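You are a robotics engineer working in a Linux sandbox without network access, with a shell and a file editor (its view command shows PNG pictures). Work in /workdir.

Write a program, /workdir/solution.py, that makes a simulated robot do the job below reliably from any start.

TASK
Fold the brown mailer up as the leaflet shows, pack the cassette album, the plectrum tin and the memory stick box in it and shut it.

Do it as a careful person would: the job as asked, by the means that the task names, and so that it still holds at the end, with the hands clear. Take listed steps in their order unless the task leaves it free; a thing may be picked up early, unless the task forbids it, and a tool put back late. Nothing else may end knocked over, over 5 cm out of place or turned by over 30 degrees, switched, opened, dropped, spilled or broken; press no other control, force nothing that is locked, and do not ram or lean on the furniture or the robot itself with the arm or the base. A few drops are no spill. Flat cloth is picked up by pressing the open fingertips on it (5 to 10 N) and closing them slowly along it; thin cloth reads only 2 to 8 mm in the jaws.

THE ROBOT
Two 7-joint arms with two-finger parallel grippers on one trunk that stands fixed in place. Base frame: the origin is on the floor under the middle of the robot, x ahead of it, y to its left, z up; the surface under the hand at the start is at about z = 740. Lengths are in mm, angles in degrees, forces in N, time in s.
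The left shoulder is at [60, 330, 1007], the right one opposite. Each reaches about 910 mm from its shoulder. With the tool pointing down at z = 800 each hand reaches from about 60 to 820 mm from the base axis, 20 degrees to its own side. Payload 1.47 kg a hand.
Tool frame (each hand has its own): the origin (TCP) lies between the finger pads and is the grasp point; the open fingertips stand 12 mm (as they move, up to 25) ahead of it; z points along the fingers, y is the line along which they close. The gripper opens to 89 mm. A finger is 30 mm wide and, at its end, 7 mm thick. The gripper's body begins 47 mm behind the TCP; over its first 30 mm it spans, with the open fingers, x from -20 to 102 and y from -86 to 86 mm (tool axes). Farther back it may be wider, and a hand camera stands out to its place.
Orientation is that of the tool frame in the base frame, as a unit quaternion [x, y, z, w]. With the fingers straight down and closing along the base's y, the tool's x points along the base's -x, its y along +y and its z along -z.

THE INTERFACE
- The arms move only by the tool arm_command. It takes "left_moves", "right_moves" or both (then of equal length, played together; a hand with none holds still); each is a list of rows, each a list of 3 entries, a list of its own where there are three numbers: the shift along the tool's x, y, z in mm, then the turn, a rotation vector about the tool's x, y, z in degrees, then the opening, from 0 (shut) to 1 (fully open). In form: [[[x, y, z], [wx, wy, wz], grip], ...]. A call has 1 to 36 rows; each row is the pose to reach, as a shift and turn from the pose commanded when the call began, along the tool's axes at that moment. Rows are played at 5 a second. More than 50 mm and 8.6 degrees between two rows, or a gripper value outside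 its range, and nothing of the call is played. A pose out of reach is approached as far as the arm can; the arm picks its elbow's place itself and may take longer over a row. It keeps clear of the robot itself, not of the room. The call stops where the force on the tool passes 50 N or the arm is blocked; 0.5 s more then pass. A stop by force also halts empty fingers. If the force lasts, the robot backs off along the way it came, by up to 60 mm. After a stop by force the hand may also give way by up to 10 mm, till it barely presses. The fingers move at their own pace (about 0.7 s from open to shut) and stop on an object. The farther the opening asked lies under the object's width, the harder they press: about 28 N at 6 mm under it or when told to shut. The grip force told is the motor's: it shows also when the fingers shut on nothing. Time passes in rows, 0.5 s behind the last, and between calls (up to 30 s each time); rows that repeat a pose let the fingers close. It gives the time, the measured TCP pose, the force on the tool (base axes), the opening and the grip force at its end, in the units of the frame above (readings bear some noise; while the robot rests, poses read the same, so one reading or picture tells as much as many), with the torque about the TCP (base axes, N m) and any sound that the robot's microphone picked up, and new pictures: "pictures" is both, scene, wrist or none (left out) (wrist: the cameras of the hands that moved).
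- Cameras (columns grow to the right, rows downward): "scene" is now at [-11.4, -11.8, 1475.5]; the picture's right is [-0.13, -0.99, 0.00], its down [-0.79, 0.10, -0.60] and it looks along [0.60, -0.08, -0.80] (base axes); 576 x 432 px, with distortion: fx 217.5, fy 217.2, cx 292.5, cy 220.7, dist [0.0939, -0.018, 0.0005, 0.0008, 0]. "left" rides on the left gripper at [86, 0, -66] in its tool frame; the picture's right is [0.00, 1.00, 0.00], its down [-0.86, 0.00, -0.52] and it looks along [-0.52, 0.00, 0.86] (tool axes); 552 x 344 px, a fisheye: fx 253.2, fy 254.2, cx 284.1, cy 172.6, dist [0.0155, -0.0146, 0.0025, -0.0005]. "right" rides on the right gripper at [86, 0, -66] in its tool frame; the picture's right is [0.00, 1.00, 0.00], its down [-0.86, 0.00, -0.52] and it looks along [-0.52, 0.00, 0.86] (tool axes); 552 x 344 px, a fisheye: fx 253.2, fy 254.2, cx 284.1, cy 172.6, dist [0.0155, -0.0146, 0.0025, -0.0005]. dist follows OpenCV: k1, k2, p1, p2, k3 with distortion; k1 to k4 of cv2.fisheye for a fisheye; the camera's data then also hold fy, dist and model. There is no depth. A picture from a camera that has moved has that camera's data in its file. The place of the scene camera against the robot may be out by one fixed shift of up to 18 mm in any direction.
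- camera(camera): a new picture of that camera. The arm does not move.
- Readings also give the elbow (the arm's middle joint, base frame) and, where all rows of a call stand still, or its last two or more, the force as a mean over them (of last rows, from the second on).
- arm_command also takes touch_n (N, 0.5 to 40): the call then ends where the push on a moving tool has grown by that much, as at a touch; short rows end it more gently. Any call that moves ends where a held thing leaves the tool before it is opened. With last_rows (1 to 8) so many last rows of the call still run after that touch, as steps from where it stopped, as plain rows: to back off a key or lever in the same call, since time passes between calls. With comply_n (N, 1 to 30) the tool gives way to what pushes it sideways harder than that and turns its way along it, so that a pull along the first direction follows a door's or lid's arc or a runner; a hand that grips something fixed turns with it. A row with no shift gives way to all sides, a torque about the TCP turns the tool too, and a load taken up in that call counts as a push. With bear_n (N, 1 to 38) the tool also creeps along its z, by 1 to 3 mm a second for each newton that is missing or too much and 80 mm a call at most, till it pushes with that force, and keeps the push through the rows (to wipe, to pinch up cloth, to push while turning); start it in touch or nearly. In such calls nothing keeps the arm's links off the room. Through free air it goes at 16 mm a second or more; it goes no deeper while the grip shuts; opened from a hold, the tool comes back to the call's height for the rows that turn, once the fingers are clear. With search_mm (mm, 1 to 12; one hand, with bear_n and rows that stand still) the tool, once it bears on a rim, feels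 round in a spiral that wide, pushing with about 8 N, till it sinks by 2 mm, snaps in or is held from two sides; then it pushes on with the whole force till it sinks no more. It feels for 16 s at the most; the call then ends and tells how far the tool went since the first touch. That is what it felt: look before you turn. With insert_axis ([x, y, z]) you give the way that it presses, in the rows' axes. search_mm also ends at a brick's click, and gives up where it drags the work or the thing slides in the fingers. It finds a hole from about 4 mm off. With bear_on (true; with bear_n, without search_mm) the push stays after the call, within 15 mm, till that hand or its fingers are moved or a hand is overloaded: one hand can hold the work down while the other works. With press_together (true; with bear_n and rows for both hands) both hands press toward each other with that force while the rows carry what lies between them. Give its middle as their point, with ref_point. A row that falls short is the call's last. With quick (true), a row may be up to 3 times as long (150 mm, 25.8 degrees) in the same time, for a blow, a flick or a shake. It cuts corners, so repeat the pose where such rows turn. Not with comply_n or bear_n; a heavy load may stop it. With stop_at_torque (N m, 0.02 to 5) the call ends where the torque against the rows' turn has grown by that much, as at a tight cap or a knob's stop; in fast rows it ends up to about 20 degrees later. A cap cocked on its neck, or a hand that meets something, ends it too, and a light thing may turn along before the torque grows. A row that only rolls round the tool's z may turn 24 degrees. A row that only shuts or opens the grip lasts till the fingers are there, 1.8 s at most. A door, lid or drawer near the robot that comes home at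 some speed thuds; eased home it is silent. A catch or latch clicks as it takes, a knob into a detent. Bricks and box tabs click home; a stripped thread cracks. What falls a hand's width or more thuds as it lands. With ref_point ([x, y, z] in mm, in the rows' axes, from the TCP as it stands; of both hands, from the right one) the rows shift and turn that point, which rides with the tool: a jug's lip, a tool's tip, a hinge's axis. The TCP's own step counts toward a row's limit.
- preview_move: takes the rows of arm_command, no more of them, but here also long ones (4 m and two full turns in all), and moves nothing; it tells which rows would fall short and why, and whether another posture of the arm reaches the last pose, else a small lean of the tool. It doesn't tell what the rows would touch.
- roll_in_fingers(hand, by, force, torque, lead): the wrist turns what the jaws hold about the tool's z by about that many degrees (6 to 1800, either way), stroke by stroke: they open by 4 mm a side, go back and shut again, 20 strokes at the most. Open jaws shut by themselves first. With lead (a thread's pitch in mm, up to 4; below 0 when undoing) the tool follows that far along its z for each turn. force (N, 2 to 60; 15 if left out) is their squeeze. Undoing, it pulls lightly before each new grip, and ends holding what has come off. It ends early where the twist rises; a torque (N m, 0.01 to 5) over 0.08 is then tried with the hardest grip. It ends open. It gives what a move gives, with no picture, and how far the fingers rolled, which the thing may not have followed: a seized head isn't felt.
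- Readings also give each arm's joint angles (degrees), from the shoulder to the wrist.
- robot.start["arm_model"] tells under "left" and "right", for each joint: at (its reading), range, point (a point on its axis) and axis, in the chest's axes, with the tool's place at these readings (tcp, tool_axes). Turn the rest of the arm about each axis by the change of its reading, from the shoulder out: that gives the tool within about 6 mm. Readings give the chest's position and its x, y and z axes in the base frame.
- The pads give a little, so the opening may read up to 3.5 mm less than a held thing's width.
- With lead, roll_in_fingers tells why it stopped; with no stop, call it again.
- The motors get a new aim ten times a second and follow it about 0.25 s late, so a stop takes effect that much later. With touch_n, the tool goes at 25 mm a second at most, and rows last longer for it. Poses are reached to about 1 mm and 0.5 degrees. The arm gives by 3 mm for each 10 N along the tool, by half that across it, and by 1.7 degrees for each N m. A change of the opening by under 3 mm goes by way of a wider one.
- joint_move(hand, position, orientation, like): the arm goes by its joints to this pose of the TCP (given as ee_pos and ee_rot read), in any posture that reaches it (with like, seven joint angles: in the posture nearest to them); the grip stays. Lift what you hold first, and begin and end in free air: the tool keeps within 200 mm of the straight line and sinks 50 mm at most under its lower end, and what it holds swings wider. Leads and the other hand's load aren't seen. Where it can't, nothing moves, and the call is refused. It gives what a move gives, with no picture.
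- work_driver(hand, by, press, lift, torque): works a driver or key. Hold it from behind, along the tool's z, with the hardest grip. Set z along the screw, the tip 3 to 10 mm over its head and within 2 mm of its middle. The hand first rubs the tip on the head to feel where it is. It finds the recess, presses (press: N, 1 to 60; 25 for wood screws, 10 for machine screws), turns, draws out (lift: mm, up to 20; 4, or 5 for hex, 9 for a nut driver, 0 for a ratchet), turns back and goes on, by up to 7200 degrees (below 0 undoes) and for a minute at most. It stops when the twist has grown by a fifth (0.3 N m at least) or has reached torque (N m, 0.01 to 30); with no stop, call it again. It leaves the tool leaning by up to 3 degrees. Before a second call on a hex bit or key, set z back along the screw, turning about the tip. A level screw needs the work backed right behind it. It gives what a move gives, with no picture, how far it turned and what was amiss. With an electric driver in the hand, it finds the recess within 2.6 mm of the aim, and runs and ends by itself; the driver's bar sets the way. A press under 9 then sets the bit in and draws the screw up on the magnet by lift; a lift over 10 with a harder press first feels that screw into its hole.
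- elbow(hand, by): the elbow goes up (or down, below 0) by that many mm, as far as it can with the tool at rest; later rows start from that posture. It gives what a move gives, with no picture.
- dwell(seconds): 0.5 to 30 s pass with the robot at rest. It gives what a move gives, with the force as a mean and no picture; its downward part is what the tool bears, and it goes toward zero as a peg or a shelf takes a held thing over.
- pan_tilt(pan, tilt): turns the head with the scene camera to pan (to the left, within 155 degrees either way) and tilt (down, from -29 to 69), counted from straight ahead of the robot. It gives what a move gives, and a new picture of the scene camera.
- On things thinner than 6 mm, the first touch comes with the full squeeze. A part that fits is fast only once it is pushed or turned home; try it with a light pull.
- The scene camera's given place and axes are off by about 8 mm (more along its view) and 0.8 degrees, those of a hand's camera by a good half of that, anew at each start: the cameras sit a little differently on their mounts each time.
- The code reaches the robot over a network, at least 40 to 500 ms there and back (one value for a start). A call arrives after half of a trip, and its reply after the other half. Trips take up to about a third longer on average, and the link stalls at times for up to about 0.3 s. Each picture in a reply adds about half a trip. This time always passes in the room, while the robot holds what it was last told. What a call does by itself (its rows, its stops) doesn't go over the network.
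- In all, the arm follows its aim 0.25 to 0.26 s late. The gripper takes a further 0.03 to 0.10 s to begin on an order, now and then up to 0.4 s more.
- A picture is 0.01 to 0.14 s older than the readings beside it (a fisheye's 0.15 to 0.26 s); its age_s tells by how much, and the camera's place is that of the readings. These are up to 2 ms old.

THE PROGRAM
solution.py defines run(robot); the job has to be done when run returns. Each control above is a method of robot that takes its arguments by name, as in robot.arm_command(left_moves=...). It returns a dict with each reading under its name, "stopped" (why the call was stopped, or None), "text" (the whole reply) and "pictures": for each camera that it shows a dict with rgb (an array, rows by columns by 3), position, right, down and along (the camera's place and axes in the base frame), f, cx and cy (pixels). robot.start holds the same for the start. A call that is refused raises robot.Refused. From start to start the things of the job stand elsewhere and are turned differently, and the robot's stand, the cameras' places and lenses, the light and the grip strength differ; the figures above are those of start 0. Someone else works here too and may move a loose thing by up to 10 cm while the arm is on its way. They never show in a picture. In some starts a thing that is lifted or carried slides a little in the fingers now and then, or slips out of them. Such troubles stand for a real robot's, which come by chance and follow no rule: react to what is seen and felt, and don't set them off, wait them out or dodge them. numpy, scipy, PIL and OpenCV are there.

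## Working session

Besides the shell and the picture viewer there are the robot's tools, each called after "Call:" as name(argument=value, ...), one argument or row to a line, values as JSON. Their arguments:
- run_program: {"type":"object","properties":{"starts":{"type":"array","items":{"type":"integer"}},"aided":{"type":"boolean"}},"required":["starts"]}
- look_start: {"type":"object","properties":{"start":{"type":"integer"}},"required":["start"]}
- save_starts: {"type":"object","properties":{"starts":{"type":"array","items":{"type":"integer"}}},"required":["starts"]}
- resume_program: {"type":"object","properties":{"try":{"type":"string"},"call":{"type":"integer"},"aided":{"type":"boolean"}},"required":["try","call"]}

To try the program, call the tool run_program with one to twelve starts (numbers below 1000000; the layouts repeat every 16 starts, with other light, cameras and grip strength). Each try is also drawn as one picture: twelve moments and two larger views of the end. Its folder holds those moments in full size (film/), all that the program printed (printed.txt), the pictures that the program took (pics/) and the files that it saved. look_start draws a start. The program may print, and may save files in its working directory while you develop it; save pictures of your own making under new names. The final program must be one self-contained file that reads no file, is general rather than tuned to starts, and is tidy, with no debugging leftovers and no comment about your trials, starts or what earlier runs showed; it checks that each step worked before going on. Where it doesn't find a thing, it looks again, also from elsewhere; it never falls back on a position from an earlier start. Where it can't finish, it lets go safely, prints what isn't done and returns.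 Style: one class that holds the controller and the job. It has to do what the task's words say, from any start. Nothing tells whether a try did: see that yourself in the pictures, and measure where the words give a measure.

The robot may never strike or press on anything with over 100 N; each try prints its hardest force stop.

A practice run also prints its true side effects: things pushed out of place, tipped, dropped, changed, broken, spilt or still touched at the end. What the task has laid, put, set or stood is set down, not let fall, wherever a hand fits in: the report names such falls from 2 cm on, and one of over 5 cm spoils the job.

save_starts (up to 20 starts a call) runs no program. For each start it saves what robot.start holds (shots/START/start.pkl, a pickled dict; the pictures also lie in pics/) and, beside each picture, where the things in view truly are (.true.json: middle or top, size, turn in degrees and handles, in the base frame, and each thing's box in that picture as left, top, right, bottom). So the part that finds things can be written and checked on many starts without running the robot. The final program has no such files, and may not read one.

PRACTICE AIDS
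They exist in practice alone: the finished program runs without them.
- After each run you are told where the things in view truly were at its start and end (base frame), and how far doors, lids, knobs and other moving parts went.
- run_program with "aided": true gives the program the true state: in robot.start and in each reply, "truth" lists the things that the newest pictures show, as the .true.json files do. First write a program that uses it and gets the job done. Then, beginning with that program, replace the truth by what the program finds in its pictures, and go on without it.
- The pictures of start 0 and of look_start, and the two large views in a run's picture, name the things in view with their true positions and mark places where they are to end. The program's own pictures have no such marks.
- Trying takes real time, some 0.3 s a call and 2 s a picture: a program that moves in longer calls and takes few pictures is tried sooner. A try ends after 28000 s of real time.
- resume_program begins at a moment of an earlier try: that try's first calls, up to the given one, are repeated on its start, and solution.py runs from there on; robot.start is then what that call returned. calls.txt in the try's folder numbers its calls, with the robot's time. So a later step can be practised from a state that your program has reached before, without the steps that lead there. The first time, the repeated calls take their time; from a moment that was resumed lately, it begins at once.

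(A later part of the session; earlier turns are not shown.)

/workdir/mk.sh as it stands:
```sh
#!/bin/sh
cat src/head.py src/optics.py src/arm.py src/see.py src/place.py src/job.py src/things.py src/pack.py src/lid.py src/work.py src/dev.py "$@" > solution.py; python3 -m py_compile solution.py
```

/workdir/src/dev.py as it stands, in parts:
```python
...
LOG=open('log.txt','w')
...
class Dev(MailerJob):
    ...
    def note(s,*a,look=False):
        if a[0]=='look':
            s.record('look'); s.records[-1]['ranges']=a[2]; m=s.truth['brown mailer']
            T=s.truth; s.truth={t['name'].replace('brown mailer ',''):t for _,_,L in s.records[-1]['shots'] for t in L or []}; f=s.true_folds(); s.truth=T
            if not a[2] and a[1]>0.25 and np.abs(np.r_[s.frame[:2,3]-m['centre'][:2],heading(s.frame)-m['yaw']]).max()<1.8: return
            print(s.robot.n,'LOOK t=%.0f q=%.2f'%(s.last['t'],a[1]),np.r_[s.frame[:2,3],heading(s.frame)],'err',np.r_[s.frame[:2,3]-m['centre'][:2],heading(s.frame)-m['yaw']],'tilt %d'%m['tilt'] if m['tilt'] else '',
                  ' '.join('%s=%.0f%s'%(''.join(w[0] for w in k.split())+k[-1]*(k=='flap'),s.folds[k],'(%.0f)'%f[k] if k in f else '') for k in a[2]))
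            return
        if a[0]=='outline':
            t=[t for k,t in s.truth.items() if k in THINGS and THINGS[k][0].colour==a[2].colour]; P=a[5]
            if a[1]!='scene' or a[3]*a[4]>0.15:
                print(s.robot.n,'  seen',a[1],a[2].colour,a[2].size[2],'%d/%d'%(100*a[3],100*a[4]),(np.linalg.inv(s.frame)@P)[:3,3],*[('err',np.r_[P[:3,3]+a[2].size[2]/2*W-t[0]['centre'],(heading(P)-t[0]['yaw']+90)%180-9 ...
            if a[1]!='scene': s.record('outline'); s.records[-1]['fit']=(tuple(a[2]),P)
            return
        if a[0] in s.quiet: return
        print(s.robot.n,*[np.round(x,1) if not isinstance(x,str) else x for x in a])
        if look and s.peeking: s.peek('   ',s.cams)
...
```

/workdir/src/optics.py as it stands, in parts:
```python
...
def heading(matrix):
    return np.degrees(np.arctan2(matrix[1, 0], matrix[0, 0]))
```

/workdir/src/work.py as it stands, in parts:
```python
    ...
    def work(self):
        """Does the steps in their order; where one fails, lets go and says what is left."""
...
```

```bash
cd /workdir && python3 - <<'E'
p='src/dev.py'; s=open(p).read()
s=s.replace("""            if not a[2] and a[1]>0.25 and np.abs""","""            if not f:
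                if a[2] or a[1]<0.25: print(s.robot.n,'LOOK t=%.0f q=%.2f'%(s.last['t'],a[1]),np.r_[s.frame[:2,3],heading(s.frame)],' '.join('%s=%.0f'%(''.join(w[0] for w in k.split())+k[-1]*(k=='flap'),s.folds[k]) for k in a[2]))
                return
            if not a[2] and a[1]>0.25 and np.abs""")
s=s.replace("round(1).tolist(),t[0]['tilt'])] if t else '')","round(1).tolist(),t[0]['tilt'])] if t and t[0]['centre'][2] else '')")
open(p,'w').write(s)
E
cat > x14.py <<'E'

def run(robot):
    j=Dev(robot); j.quiet=j.quiet+('height','slid','grasp','pry','top')
    j.work()
    builtins.print(*[l for l in open('log.txt') if l[0].isalpha()][-6:],sep='')
E
cat > x14.py <<'E'

SAID=[]
def print(*a,loud=False):
    builtins.print(*a,file=LOG,flush=True)
    if isinstance(a[0],str) and a[0][0].isalpha(): builtins.print(*a)
def run(robot):
    j=Dev(robot); j.quiet=j.quiet+('height','slid','grasp','pry','top')
    j.work()
E
./mk.sh x14.py
```

```text
(no output)
```

Call:
run_program(
  starts=[17,18,19,20,24,28],
)

```text
start 17: the program ran to its end; ended at 1385 s after 619 calls; force stops 0; side effects: none; picture: runs/086_start17/film.png
truly, at the start (base frame, mm): brown mailer middle [440.0, -29.0, 741.0], turned -99.0 degrees; cassette album middle [639.0, 195.0, 774.0], turned -32.0 degrees; brown mailer inside top [444.0, -30.0, 743.0], turned -99.0 degrees; plectrum tin middle [521.0, -358.0, 748.0], turned 122.0 degrees; memory stick box middle [392.0, -361.0, 748.0], turned 141.0 degrees; brown mailer right inner wall middle [408.0, -234.0, 741.0], turned to 0.0 degrees (shut 90.0, open 0.0); brown mailer left front ear middle [365.0, 94.0, 741.0], turned to -0.0 degrees (shut 90.0, open 0.0); brown mailer right wall top middle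 [414.0, -194.0, 741.0], turned to 0.0 degrees (shut 90.0, open 0.0); green-dot piano key middle [370.0, -441.0, 748.0], turned -88.0 degrees; brown mailer left outer wall middle [459.0, 95.0, 741.0], turned to -0.0 degrees (shut 90.0, open 0.0); brown mailer left wall top middle [466.0, 135.0, 741.0], turned to 0.0 degrees (shut 90.0, open 0.0); brown mailer front wall middle [347.0, -15.0, 741.0], turned to -0.0 degrees (shut 90.0, open 0.0); brown mailer left inner wall middle [472.0, 175.0, 741.0], turned to 0.0 degrees (shut 90.0, open 0.0); brown mailer right outer wall middle [421.0, -154.0, 741.0], turned to -0.0 degrees (shut 90.0, open 0.0); black piano key middle [390.0, -492.0, 753.0], turned -89.0 degrees; yellow-dot piano key middle [540.0, -448.0, 748.0], turned -90.0 degrees
truly, at the end (base frame, mm): brown mailer right wall top middle [419.0, -102.0, 816.0], turned to 93.8 degrees (shut 90.0, open 0.0); brown mailer left wall top middle [451.0, 66.0, 817.0], turned to 83.6 degrees (shut 90.0, open 0.0); brown mailer right outer wall middle [419.0, -105.0, 779.0], turned to 89.7 degrees (shut 90.0, open 0.0); brown mailer left outer wall middle [452.0, 69.0, 779.0], turned to 89.7 degrees (shut 90.0, open 0.0); brown mailer left inner wall middle [450.0, 62.0, 780.0], turned to 95.8 degrees (shut 90.0, open 0.0); microphone body middle [620.0, 390.0, 799.0], turned -90.0 degrees; green-dot piano key middle [370.0, -441.0, 748.0], turned -88.0 degrees; brown mailer lid middle [437.0, -18.0, 814.0], turned to 92.4 degrees (shut 90.0, open 0.0); microphone cradle middle [550.0, 440.0, 763.0], turned -90.0 degrees; black piano key middle [390.0, -492.0, 753.0], turned -89.0 degrees; yellow-dot piano key middle [540.0, -448.0, 748.0], turned -90.0 degrees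; brown mailer front wall middle [380.0, -8.0, 779.0], turned to 90.5 degrees (shut 90.0, open 0.0); mesh grille middle [635.0, 460.0, 766.0], turned -90.0 degrees; red-dot piano key middle [370.0, -547.0, 748.0], turned -92.0 degrees; black piano key middle [560.0, -503.0, 753.0], turned -92.0 degrees; purple-dot piano key middle [540.0, -550.0, 748.0], turned -88.0 degrees
truly, parts that move: brown mailer right inner wall turns from 90 (shut) to 0 (open) degrees: 0 at the start, -0.1 to 122.2 on the way, 85.6 at the end; brown mailer left front ear turns from 90 (shut) to 0 (open) degrees: -0 at the start, -27.8 to 140.8 on the way, 89.5 at the end; brown mailer right wall top turns from 90 (shut) to 0 (open) degrees: 0 at the start, 0 to 94.2 on the way, 93.8 at the end; brown mailer left outer wall turns from 90 (shut) to 0 (open) degrees: -0 at the start, -0.3 to 90.4 on the way, 89.7 at the end; brown mailer left wall top turns from 90 (shut) to 0 (open) degrees: 0 at the start, 0 to 86.1 on the way, 83.6 at the end; brown mailer front wall turns from 90 (shut) to 0 (open) degrees: -0 at the start, -0 to 148.2 on the way, 90.5 at the end; brown mailer left inner wall turns from 90 (shut) to 0 (open) degrees: 0 at the start, -0.1 to 121.7 on the way, 95.8 at the end; brown mailer right outer wall turns from 90 (shut) to 0 (open) degrees: -0 at the start, -0.3 to 90.4 on the way, 89.7 at the end
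looking for the plectrum tin: the plectrum tin is not as it was seen
looking for the plectrum tin: the plectrum tin is not as it was seen
The mailer is folded, packed and shut.

start 18: the program ran to its end; ended at 1340 s after 610 calls; force stops 0; side effects: none; picture: runs/086_start18/film.png
truly, at the start (base frame, mm): brown mailer middle [502.0, 99.0, 741.0], turned -105.0 degrees; cassette album middle [769.0, 272.0, 774.0], turned -34.0 degrees; brown mailer inside top [506.0, 98.0, 743.0], turned -105.0 degrees; plectrum tin middle [553.0, -129.0, 748.0], turned 42.0 degrees; memory stick box middle [522.0, -217.0, 748.0], turned 23.0 degrees; brown mailer left front ear middle [442.0, 230.0, 741.0], turned to -0.0 degrees (shut 90.0, open 0.0); brown mailer front wall middle [411.0, 124.0, 741.0], turned to -0.0 degrees (shut 90.0, open 0.0); brown mailer left outer wall middle [535.0, 221.0, 741.0], turned to -0.0 degrees (shut 90.0, open 0.0); brown mailer left wall top middle [546.0, 260.0, 741.0], turned to 0.0 degrees (shut 90.0, open 0.0); brown mailer right inner wall middle [447.0, -100.0, 741.0], turned to 0.0 degrees (shut 90.0, open 0.0); brown mailer right wall top middle [457.0, -62.0, 741.0], turned to 0.0 degrees (shut 90.0, open 0.0); brown mailer right front ear middle [383.0, 18.0, 741.0], turned to -0.0 degrees (shut 90.0, open 0.0); brown mailer left inner wall middle [557.0, 299.0, 741.0], turned to 0.0 degrees (shut 90.0, open 0.0); brown mailer right outer wall middle [468.0, -22.0, 741.0], turned to -0.0 degrees (shut 90.0, open 0.0); brown mailer left back ear middle [620.0, 181.0, 741.0], turned to 0.0 degrees (shut 90.0, open 0.0); brown mailer back wall middle [593.0, 74.0, 741.0], turned to -0.0 degrees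 (shut 90.0, open 0.0)
truly, at the end (base frame, mm): brown mailer right wall top middle [448.0, -10.0, 816.0], turned to 93.2 degrees (shut 90.0, open 0.0); brown mailer left wall top middle [468.0, 159.0, 816.0], turned to 93.2 degrees (shut 90.0, open 0.0); green-dot piano key middle [419.0, -291.0, 748.0], turned -88.0 degrees; brown mailer right outer wall middle [448.0, -13.0, 779.0], turned to 89.7 degrees (shut 90.0, open 0.0); brown mailer left outer wall middle [468.0, 163.0, 779.0], turned to 89.7 degrees (shut 90.0, open 0.0); brown mailer right lid wing middle [452.0, -3.0, 786.0], turned to 89.3 degrees (shut 90.0, open 0.0); brown mailer left inner wall middle [468.0, 155.0, 779.0], turned to 86.2 degrees (shut 90.0, open 0.0); black piano key middle [440.0, -342.0, 753.0], turned -89.0 degrees; yellow-dot piano key middle [589.0, -298.0, 748.0], turned -90.0 degrees; brown mailer lid middle [459.0, 74.0, 814.0], turned to 92.0 degrees (shut 90.0, open 0.0); red-dot piano key middle [419.0, -397.0, 748.0], turned -92.0 degrees; microphone body middle [670.0, 540.0, 799.0], turned -90.0 degrees; black piano key middle [610.0, -353.0, 753.0], turned -92.0 degrees; brown mailer front wall middle [402.0, 81.0, 779.0], turned to 90.1 degrees (shut 90.0, open 0.0); microphone cradle middle [600.0, 590.0, 763.0], turned -90.0 degrees; purple-dot piano key middle [589.0, -401.0, 748.0], turned -88.0 degrees
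truly, parts that move: brown mailer left front ear turns from 90 (shut) to 0 (open) degrees: -0 at the start, -27.8 to 141.5 on the way, 89.5 at the end; brown mailer front wall turns from 90 (shut) to 0 (open) degrees: -0 at the start, -0 to 148.4 on the way, 90.1 at the end; brown mailer left outer wall turns from 90 (shut) to 0 (open) degrees: -0 at the start, -0.3 to 90.4 on the way, 89.7 at the end; brown mailer left wall top turns from 90 (shut) to 0 (open) degrees: 0 at the start, 0 to 94.1 on the way, 93.2 at the end; brown mailer right inner wall turns from 90 (shut) to 0 (open) degrees: 0 at the start, -0.1 to 122.1 on the way, 86.2 at the end; brown mailer right wall top turns from 90 (shut) to 0 (open) degrees: 0 at the start, 0 to 94.1 on the way, 93.2 at the end; brown mailer right front ear turns from 90 (shut) to 0 (open) degrees: -0 at the start, -27.8 to 137 on the way, 89.5 at the end; brown mailer left inner wall turns from 90 (shut) to 0 (open) degrees: 0 at the start, -0.1 to 122.7 on the way, 86.2 at the end
The mailer is folded, packed and shut.

start 19: the program ran to its end; ended at 736 s after 360 calls; force stops 1, the hardest at 50 N; side effects: none; picture: runs/086_start19/film.png
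truly, at the start (base frame, mm): brown mailer middle [375.0, 81.0, 741.0], turned -78.0 degrees; cassette album middle [490.0, 367.0, 774.0], turned -24.0 degrees; brown mailer inside top [379.0, 82.0, 743.0], turned -78.0 degrees; plectrum tin middle [305.0, -125.0, 748.0], turned 96.0 degrees; memory stick box middle [640.0, -194.0, 748.0], turned 30.0 degrees; brown mailer right inner wall middle [417.0, -122.0, 741.0], turned to 0.0 degrees (shut 90.0, open 0.0); brown mailer right wall top middle [409.0, -82.0, 741.0], turned to 0.0 degrees (shut 90.0, open 0.0); brown mailer right outer wall middle [401.0, -42.0, 741.0], turned to -0.0 degrees (shut 90.0, open 0.0); brown mailer left back ear middle [443.0, 208.0, 741.0], turned to 0.0 degrees (shut 90.0, open 0.0); brown mailer left wall top middle [341.0, 244.0, 741.0], turned to 0.0 degrees (shut 90.0, open 0.0); brown mailer left inner wall middle [333.0, 284.0, 741.0], turned to 0.0 degrees (shut 90.0, open 0.0); brown mailer left outer wall middle [349.0, 204.0, 741.0], turned to -0.0 degrees (shut 90.0, open 0.0); green-dot piano key middle [370.0, -341.0, 748.0], turned -88.0 degrees; brown mailer left lid wing middle [535.0, 222.0, 741.0], turned to 0.0 degrees (shut 90.0, open 0.0); brown mailer right back ear middle [488.0, -8.0, 741.0], turned to 0.0 degrees (shut 90.0, open 0.0); brown mailer right front ear middle [307.0, -46.0, 741.0], turned to -0.0 degrees (shut 90.0, open 0.0)
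truly, at the end (base frame, mm): brown mailer middle [404.0, 84.0, 742.0], turned -80.0 degrees; cassette album middle [490.0, 367.0, 774.0], turned -24.0 degrees; brown mailer inside top [408.0, 85.0, 743.0], turned -80.0 degrees; plectrum tin middle [305.0, -125.0, 748.0], turned 96.0 degrees; memory stick box middle [640.0, -194.0, 748.0], turned 30.0 degrees; brown mailer left wall top middle [380.0, 217.0, 804.0], turned to 38.0 degrees (shut 90.0, open 0.0); brown mailer left inner wall middle [386.0, 183.0, 820.0], turned to 70.5 degrees (shut 90.0, open 0.0); brown mailer right lid wing middle [540.0, 34.0, 840.0], turned to 96.5 degrees (shut 90.0, open 0.0); brown mailer left lid wing middle [512.0, 182.0, 840.0], turned to 90.1 degrees (shut 90.0, open 0.0); brown mailer right inner wall middle [442.0, -120.0, 742.0], turned to -0.1 degrees (shut 90.0, open 0.0); brown mailer left outer wall middle [384.0, 194.0, 771.0], turned to 51.2 degrees (shut 90.0, open 0.0); brown mailer right wall top middle [434.0, -80.0, 742.0], turned to 1.2 degrees (shut 90.0, open 0.0); brown mailer right back ear middle [457.0, 5.0, 781.0], turned to 85.3 degrees (shut 90.0, open 0.0); brown mailer left back ear middle [425.0, 179.0, 781.0], turned to 79.6 degrees (shut 90.0, open 0.0); brown mailer right front ear middle [386.0, -13.0, 780.0], turned to 74.6 degrees (shut 90.0, open 0.0); brown mailer left front ear middle [354.0, 164.0, 780.0], turned to 82.4 degrees (shut 90.0, open 0.0)
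truly, parts that move: brown mailer right inner wall turns from 90 (shut) to 0 (open) degrees: 0 at the start, -0.1 to 0 on the way, -0.1 at the end; brown mailer right wall top turns from 90 (shut) to 0 (open) degrees: 0 at the start, 0 to 1.5 on the way, 1.2 at the end; brown mailer right outer wall turns from 90 (shut) to 0 (open) degrees: -0 at the start, -1 to 4.7 on the way, -0 at the end; brown mailer left back ear turns from 90 (shut) to 0 (open) degrees: 0 at the start, -67.1 to 137.4 on the way, 79.6 at the end; brown mailer left wall top turns from 90 (shut) to 0 (open) degrees: 0 at the start, 0 to 70.7 on the way, 38 at the end; brown mailer left inner wall turns from 90 (shut) to 0 (open) degrees: 0 at the start, -0.1 to 123.3 on the way, 70.5 at the end; brown mailer left outer wall turns from 90 (shut) to 0 (open) degrees: -0 at the start, -0.2 to 90.4 on the way, 51.2 at the end; brown mailer left lid wing turns from 90 (shut) to 0 (open) degrees: 0 at the start, 0 to 163.2 on the way, 90.1 at the end
rolling the left wall: an arm was stopped: stopped in row 3 (left hand): the force on the tool passed its limit at 50 N (the readings are from after the stop); the commanded pose is now the measured one
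Stopped, as rolling the left wall did not work. Not done: fold the mailer up, pack the plectrum tin, pack the memory stick box, pack the cassette album, shut the mailer.

start 20: the program ran to its end; ended at 1299 s after 622 calls; force stops 0; side effects: none; picture: runs/086_start20/film.png
truly, at the start (base frame, mm): brown mailer middle [465.0, -109.0, 741.0], turned -96.0 degrees; cassette album middle [680.0, 163.0, 774.0], turned -20.0 degrees; brown mailer inside top [469.0, -109.0, 743.0], turned -96.0 degrees; plectrum tin middle [628.0, -350.0, 748.0], turned -155.0 degrees; memory stick box middle [530.0, -354.0, 748.0], turned -99.0 degrees; brown mailer left outer wall middle [478.0, 17.0, 741.0], turned to -0.0 degrees (shut 90.0, open 0.0); brown mailer left wall top middle [482.0, 57.0, 741.0], turned to 0.0 degrees (shut 90.0, open 0.0); brown mailer left inner wall middle [486.0, 97.0, 741.0], turned to 0.0 degrees (shut 90.0, open 0.0); brown mailer left front ear middle [384.0, 10.0, 741.0], turned to -0.0 degrees (shut 90.0, open 0.0); brown mailer left back ear middle [568.0, -8.0, 741.0], turned to 0.0 degrees (shut 90.0, open 0.0); brown mailer front wall middle [372.0, -99.0, 741.0], turned to -0.0 degrees (shut 90.0, open 0.0); brown mailer back wall middle [559.0, -118.0, 741.0], turned to -0.0 degrees (shut 90.0, open 0.0); green-dot piano key middle [469.0, -441.0, 748.0], turned -88.0 degrees; black piano key middle [490.0, -492.0, 753.0], turned -89.0 degrees; brown mailer right inner wall middle [445.0, -315.0, 741.0], turned to 0.0 degrees (shut 90.0, open 0.0); brown mailer left lid wing middle [660.0, -23.0, 741.0], turned to 0.0 degrees (shut 90.0, open 0.0)
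truly, at the end (base frame, mm): brown mailer right wall top middle [463.0, -154.0, 816.0], turned to 93.6 degrees (shut 90.0, open 0.0); brown mailer left wall top middle [480.0, 15.0, 816.0], turned to 93.0 degrees (shut 90.0, open 0.0); green-dot piano key middle [469.0, -441.0, 748.0], turned -88.0 degrees; brown mailer right outer wall middle [463.0, -158.0, 779.0], turned to 89.7 degrees (shut 90.0, open 0.0); brown mailer left outer wall middle [481.0, 19.0, 779.0], turned to 89.6 degrees (shut 90.0, open 0.0); brown mailer right inner wall middle [464.0, -150.0, 779.0], turned to 85.9 degrees (shut 90.0, open 0.0); brown mailer left inner wall middle [480.0, 11.0, 779.0], turned to 86.4 degrees (shut 90.0, open 0.0); black piano key middle [490.0, -492.0, 753.0], turned -89.0 degrees; brown mailer lid middle [473.0, -70.0, 814.0], turned to 92.1 degrees (shut 90.0, open 0.0); yellow-dot piano key middle [639.0, -448.0, 748.0], turned -90.0 degrees; red-dot piano key middle [469.0, -547.0, 748.0], turned -92.0 degrees; brown mailer front wall middle [416.0, -64.0, 779.0], turned to 90.2 degrees (shut 90.0, open 0.0); microphone body middle [720.0, 390.0, 799.0], turned -90.0 degrees; black piano key middle [660.0, -503.0, 753.0], turned -92.0 degrees; microphone cradle middle [650.0, 440.0, 763.0], turned -90.0 degrees; blue-dot piano key middle [469.0, -601.0, 748.0], turned -89.0 degrees
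truly, parts that move: brown mailer left outer wall turns from 90 (shut) to 0 (open) degrees: -0 at the start, -0.3 to 90.4 on the way, 89.6 at the end; brown mailer left wall top turns from 90 (shut) to 0 (open) degrees: 0 at the start, 0 to 93.9 on the way, 93 at the end; brown mailer left inner wall turns from 90 (shut) to 0 (open) degrees: 0 at the start, -0.1 to 123.3 on the way, 86.4 at the end; brown mailer left front ear turns from 90 (shut) to 0 (open) degrees: -0 at the start, -28.4 to 141.6 on the way, 89.5 at the end; brown mailer left back ear turns from 90 (shut) to 0 (open) degrees: 0 at the start, -64.2 to 140.4 on the way, 89.5 at the end; brown mailer front wall turns from 90 (shut) to 0 (open) degrees: -0 at the start, -0 to 148.7 on the way, 90.2 at the end; brown mailer back wall turns from 90 (shut) to 0 (open) degrees: -0 at the start, -0.1 to 157 on the way, 90.1 at the end; brown mailer right inner wall turns from 90 (shut) to 0 (open) degrees: 0 at the start, -0.1 to 122.3 on the way, 85.9 at the end
The mailer is folded, packed and shut.

start 24: the program ran to its end; ended at 755 s after 324 calls; force stops 0; side effects: none; picture: runs/086_start24/film.png
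truly, at the start (base frame, mm): brown mailer middle [560.0, 9.0, 741.0], turned -110.0 degrees; cassette album middle [771.0, 167.0, 774.0], turned -42.0 degrees; brown mailer inside top [564.0, 7.0, 743.0], turned -110.0 degrees; plectrum tin middle [746.0, -285.0, 748.0], turned 20.0 degrees; memory stick box middle [620.0, -357.0, 748.0], turned -141.0 degrees; brown mailer left front ear middle [511.0, 144.0, 741.0], turned to -0.0 degrees (shut 90.0, open 0.0); brown mailer front wall middle [472.0, 40.0, 741.0], turned to -0.0 degrees (shut 90.0, open 0.0); brown mailer left outer wall middle [603.0, 127.0, 741.0], turned to -0.0 degrees (shut 90.0, open 0.0); brown mailer left wall top middle [617.0, 166.0, 741.0], turned to 0.0 degrees (shut 90.0, open 0.0); brown mailer right front ear middle [436.0, -64.0, 741.0], turned to -0.0 degrees (shut 90.0, open 0.0); brown mailer left inner wall middle [631.0, 203.0, 741.0], turned to 0.0 degrees (shut 90.0, open 0.0); brown mailer right inner wall middle [490.0, -186.0, 741.0], turned to 0.0 degrees (shut 90.0, open 0.0); brown mailer right wall top middle [504.0, -148.0, 741.0], turned to 0.0 degrees (shut 90.0, open 0.0); brown mailer left back ear middle [685.0, 81.0, 741.0], turned to 0.0 degrees (shut 90.0, open 0.0); brown mailer right outer wall middle [517.0, -110.0, 741.0], turned to -0.0 degrees (shut 90.0, open 0.0); brown mailer back wall middle [649.0, -23.0, 741.0], turned to -0.0 degrees (shut 90.0, open 0.0)
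truly, at the end (base frame, mm): brown mailer middle [506.0, -40.0, 742.0], turned -92.0 degrees; cassette album middle [771.0, 167.0, 774.0], turned -42.0 degrees; brown mailer inside top [510.0, -40.0, 743.0], turned -92.0 degrees; plectrum tin middle [746.0, -285.0, 748.0], turned 20.0 degrees; memory stick box middle [620.0, -357.0, 748.0], turned -141.0 degrees; brown mailer right inner wall middle [498.0, -247.0, 742.0], turned to -0.1 degrees (shut 90.0, open 0.0); brown mailer left inner wall middle [513.0, 167.0, 742.0], turned to -0.1 degrees (shut 90.0, open 0.0); brown mailer right back ear middle [548.0, -129.0, 784.0], turned to 85.8 degrees (shut 90.0, open 0.0); brown mailer right wall top middle [500.0, -207.0, 742.0], turned to 1.1 degrees (shut 90.0, open 0.0); brown mailer left back ear middle [555.0, 46.0, 784.0], turned to 82.1 degrees (shut 90.0, open 0.0); brown mailer left wall top middle [511.0, 126.0, 742.0], turned to 0.9 degrees (shut 90.0, open 0.0); brown mailer right front ear middle [470.0, -128.0, 778.0], turned to 79.9 degrees (shut 90.0, open 0.0); brown mailer right lid wing middle [646.0, -123.0, 823.0], turned to 89.2 degrees (shut 90.0, open 0.0); brown mailer left front ear middle [477.0, 50.0, 778.0], turned to 80.3 degrees (shut 90.0, open 0.0); brown mailer left lid wing middle [651.0, 29.0, 823.0], turned to 95.6 degrees (shut 90.0, open 0.0); green-dot piano key middle [520.0, -440.0, 748.0], turned -88.0 degrees
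truly, parts that move: brown mailer left front ear turns from 90 (shut) to 0 (open) degrees: -0 at the start, -27.8 to 139.8 on the way, 80.3 at the end; brown mailer front wall turns from 90 (shut) to 0 (open) degrees: -0 at the start, -0 to 148.4 on the way, 89.1 at the end; brown mailer left outer wall turns from 90 (shut) to 0 (open) degrees: -0 at the start, -0.2 to 0.4 on the way, 0 at the end; brown mailer left wall top turns from 90 (shut) to 0 (open) degrees: 0 at the start, 0 to 1.3 on the way, 0.9 at the end; brown mailer right front ear turns from 90 (shut) to 0 (open) degrees: -0 at the start, -27.8 to 138.6 on the way, 79.9 at the end; brown mailer left inner wall turns from 90 (shut) to 0 (open) degrees: 0 at the start, -0.1 to 0 on the way, -0.1 at the end; brown mailer right inner wall turns from 90 (shut) to 0 (open) degrees: 0 at the start, -0.1 to 0 on the way, -0.1 at the end; brown mailer right wall top turns from 90 (shut) to 0 (open) degrees: 0 at the start, 0 to 1.2 on the way, 1.1 at the end
Stopped, as the left hand could not get to its place. Not done: fold the mailer up, pack the plectrum tin, pack the memory stick box, pack the cassette album, shut the mailer.

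start 28: the program ran to its end; ended at 1398 s after 657 calls; force stops 0; side effects: none; picture: runs/086_start28/film.png
truly, at the start (base frame, mm): brown mailer middle [332.0, 104.0, 741.0], turned -117.0 degrees; cassette album middle [564.0, 294.0, 774.0], turned -25.0 degrees; brown mailer inside top [336.0, 102.0, 743.0], turned -117.0 degrees; plectrum tin middle [643.0, -117.0, 748.0], turned -170.0 degrees; memory stick box middle [540.0, -175.0, 748.0], turned 179.0 degrees; microphone body middle [570.0, 490.0, 799.0], turned -90.0 degrees; yellow-dot piano key middle [489.0, -348.0, 748.0], turned -90.0 degrees; black piano key middle [510.0, -403.0, 753.0], turned -92.0 degrees; purple-dot piano key middle [489.0, -451.0, 748.0], turned -88.0 degrees; microphone cradle middle [500.0, 540.0, 763.0], turned -90.0 degrees; brown mailer left inner wall middle [425.0, 289.0, 741.0], turned to 0.0 degrees (shut 90.0, open 0.0); mesh grille middle [585.0, 560.0, 766.0], turned -90.0 degrees; black piano key middle [510.0, -507.0, 753.0], turned -91.0 degrees; brown mailer left wall top middle [407.0, 253.0, 741.0], turned to 0.0 degrees (shut 90.0, open 0.0); black piano key middle [340.0, -392.0, 753.0], turned -89.0 degrees; brown mailer left outer wall middle [389.0, 216.0, 741.0], turned to -0.0 degrees (shut 90.0, open 0.0)
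truly, at the end (base frame, mm): brown mailer right wall top middle [371.0, -43.0, 816.0], turned to 93.3 degrees (shut 90.0, open 0.0); brown mailer left wall top middle [367.0, 127.0, 816.0], turned to 93.6 degrees (shut 90.0, open 0.0); brown mailer right outer wall middle [371.0, -46.0, 779.0], turned to 89.7 degrees (shut 90.0, open 0.0); brown mailer left outer wall middle [367.0, 131.0, 779.0], turned to 89.7 degrees (shut 90.0, open 0.0); brown mailer left lid wing middle [371.0, 119.0, 787.0], turned to 89.8 degrees (shut 90.0, open 0.0); brown mailer right inner wall middle [371.0, -39.0, 779.0], turned to 86.2 degrees (shut 90.0, open 0.0); brown mailer left inner wall middle [368.0, 123.0, 779.0], turned to 85.9 degrees (shut 90.0, open 0.0); green-dot piano key middle [319.0, -341.0, 748.0], turned -88.0 degrees; yellow-dot piano key middle [489.0, -348.0, 748.0], turned -90.0 degrees; black piano key middle [340.0, -392.0, 753.0], turned -89.0 degrees; brown mailer lid middle [371.0, 42.0, 814.0], turned to 92.1 degrees (shut 90.0, open 0.0); black piano key middle [510.0, -403.0, 753.0], turned -92.0 degrees; microphone body middle [570.0, 490.0, 799.0], turned -90.0 degrees; brown mailer front wall middle [313.0, 41.0, 779.0], turned to 90.2 degrees (shut 90.0, open 0.0); red-dot piano key middle [319.0, -447.0, 748.0], turned -92.0 degrees; microphone cradle middle [500.0, 540.0, 763.0], turned -90.0 degrees
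truly, parts that move: brown mailer left inner wall turns from 90 (shut) to 0 (open) degrees: 0 at the start, -0.1 to 121.2 on the way, 85.9 at the end; brown mailer left wall top turns from 90 (shut) to 0 (open) degrees: 0 at the start, 0 to 94.2 on the way, 93.6 at the end; brown mailer left outer wall turns from 90 (shut) to 0 (open) degrees: -0 at the start, -0.2 to 90.4 on the way, 89.7 at the end; brown mailer right outer wall turns from 90 (shut) to 0 (open) degrees: -0 at the start, -0.3 to 90.4 on the way, 89.7 at the end; brown mailer right wall top turns from 90 (shut) to 0 (open) degrees: 0 at the start, 0 to 94.2 on the way, 93.3 at the end; brown mailer right inner wall turns from 90 (shut) to 0 (open) degrees: 0 at the start, -0.1 to 122.2 on the way, 86.2 at the end; brown mailer right front ear turns from 90 (shut) to 0 (open) degrees: -0 at the start, -26.4 to 136.9 on the way, 89.5 at the end; brown mailer right back ear turns from 90 (shut) to 0 (open) degrees: 0 at the start, -69.2 to 143.7 on the way, 89.5 at the end
The mailer is folded, packed and shut.
```

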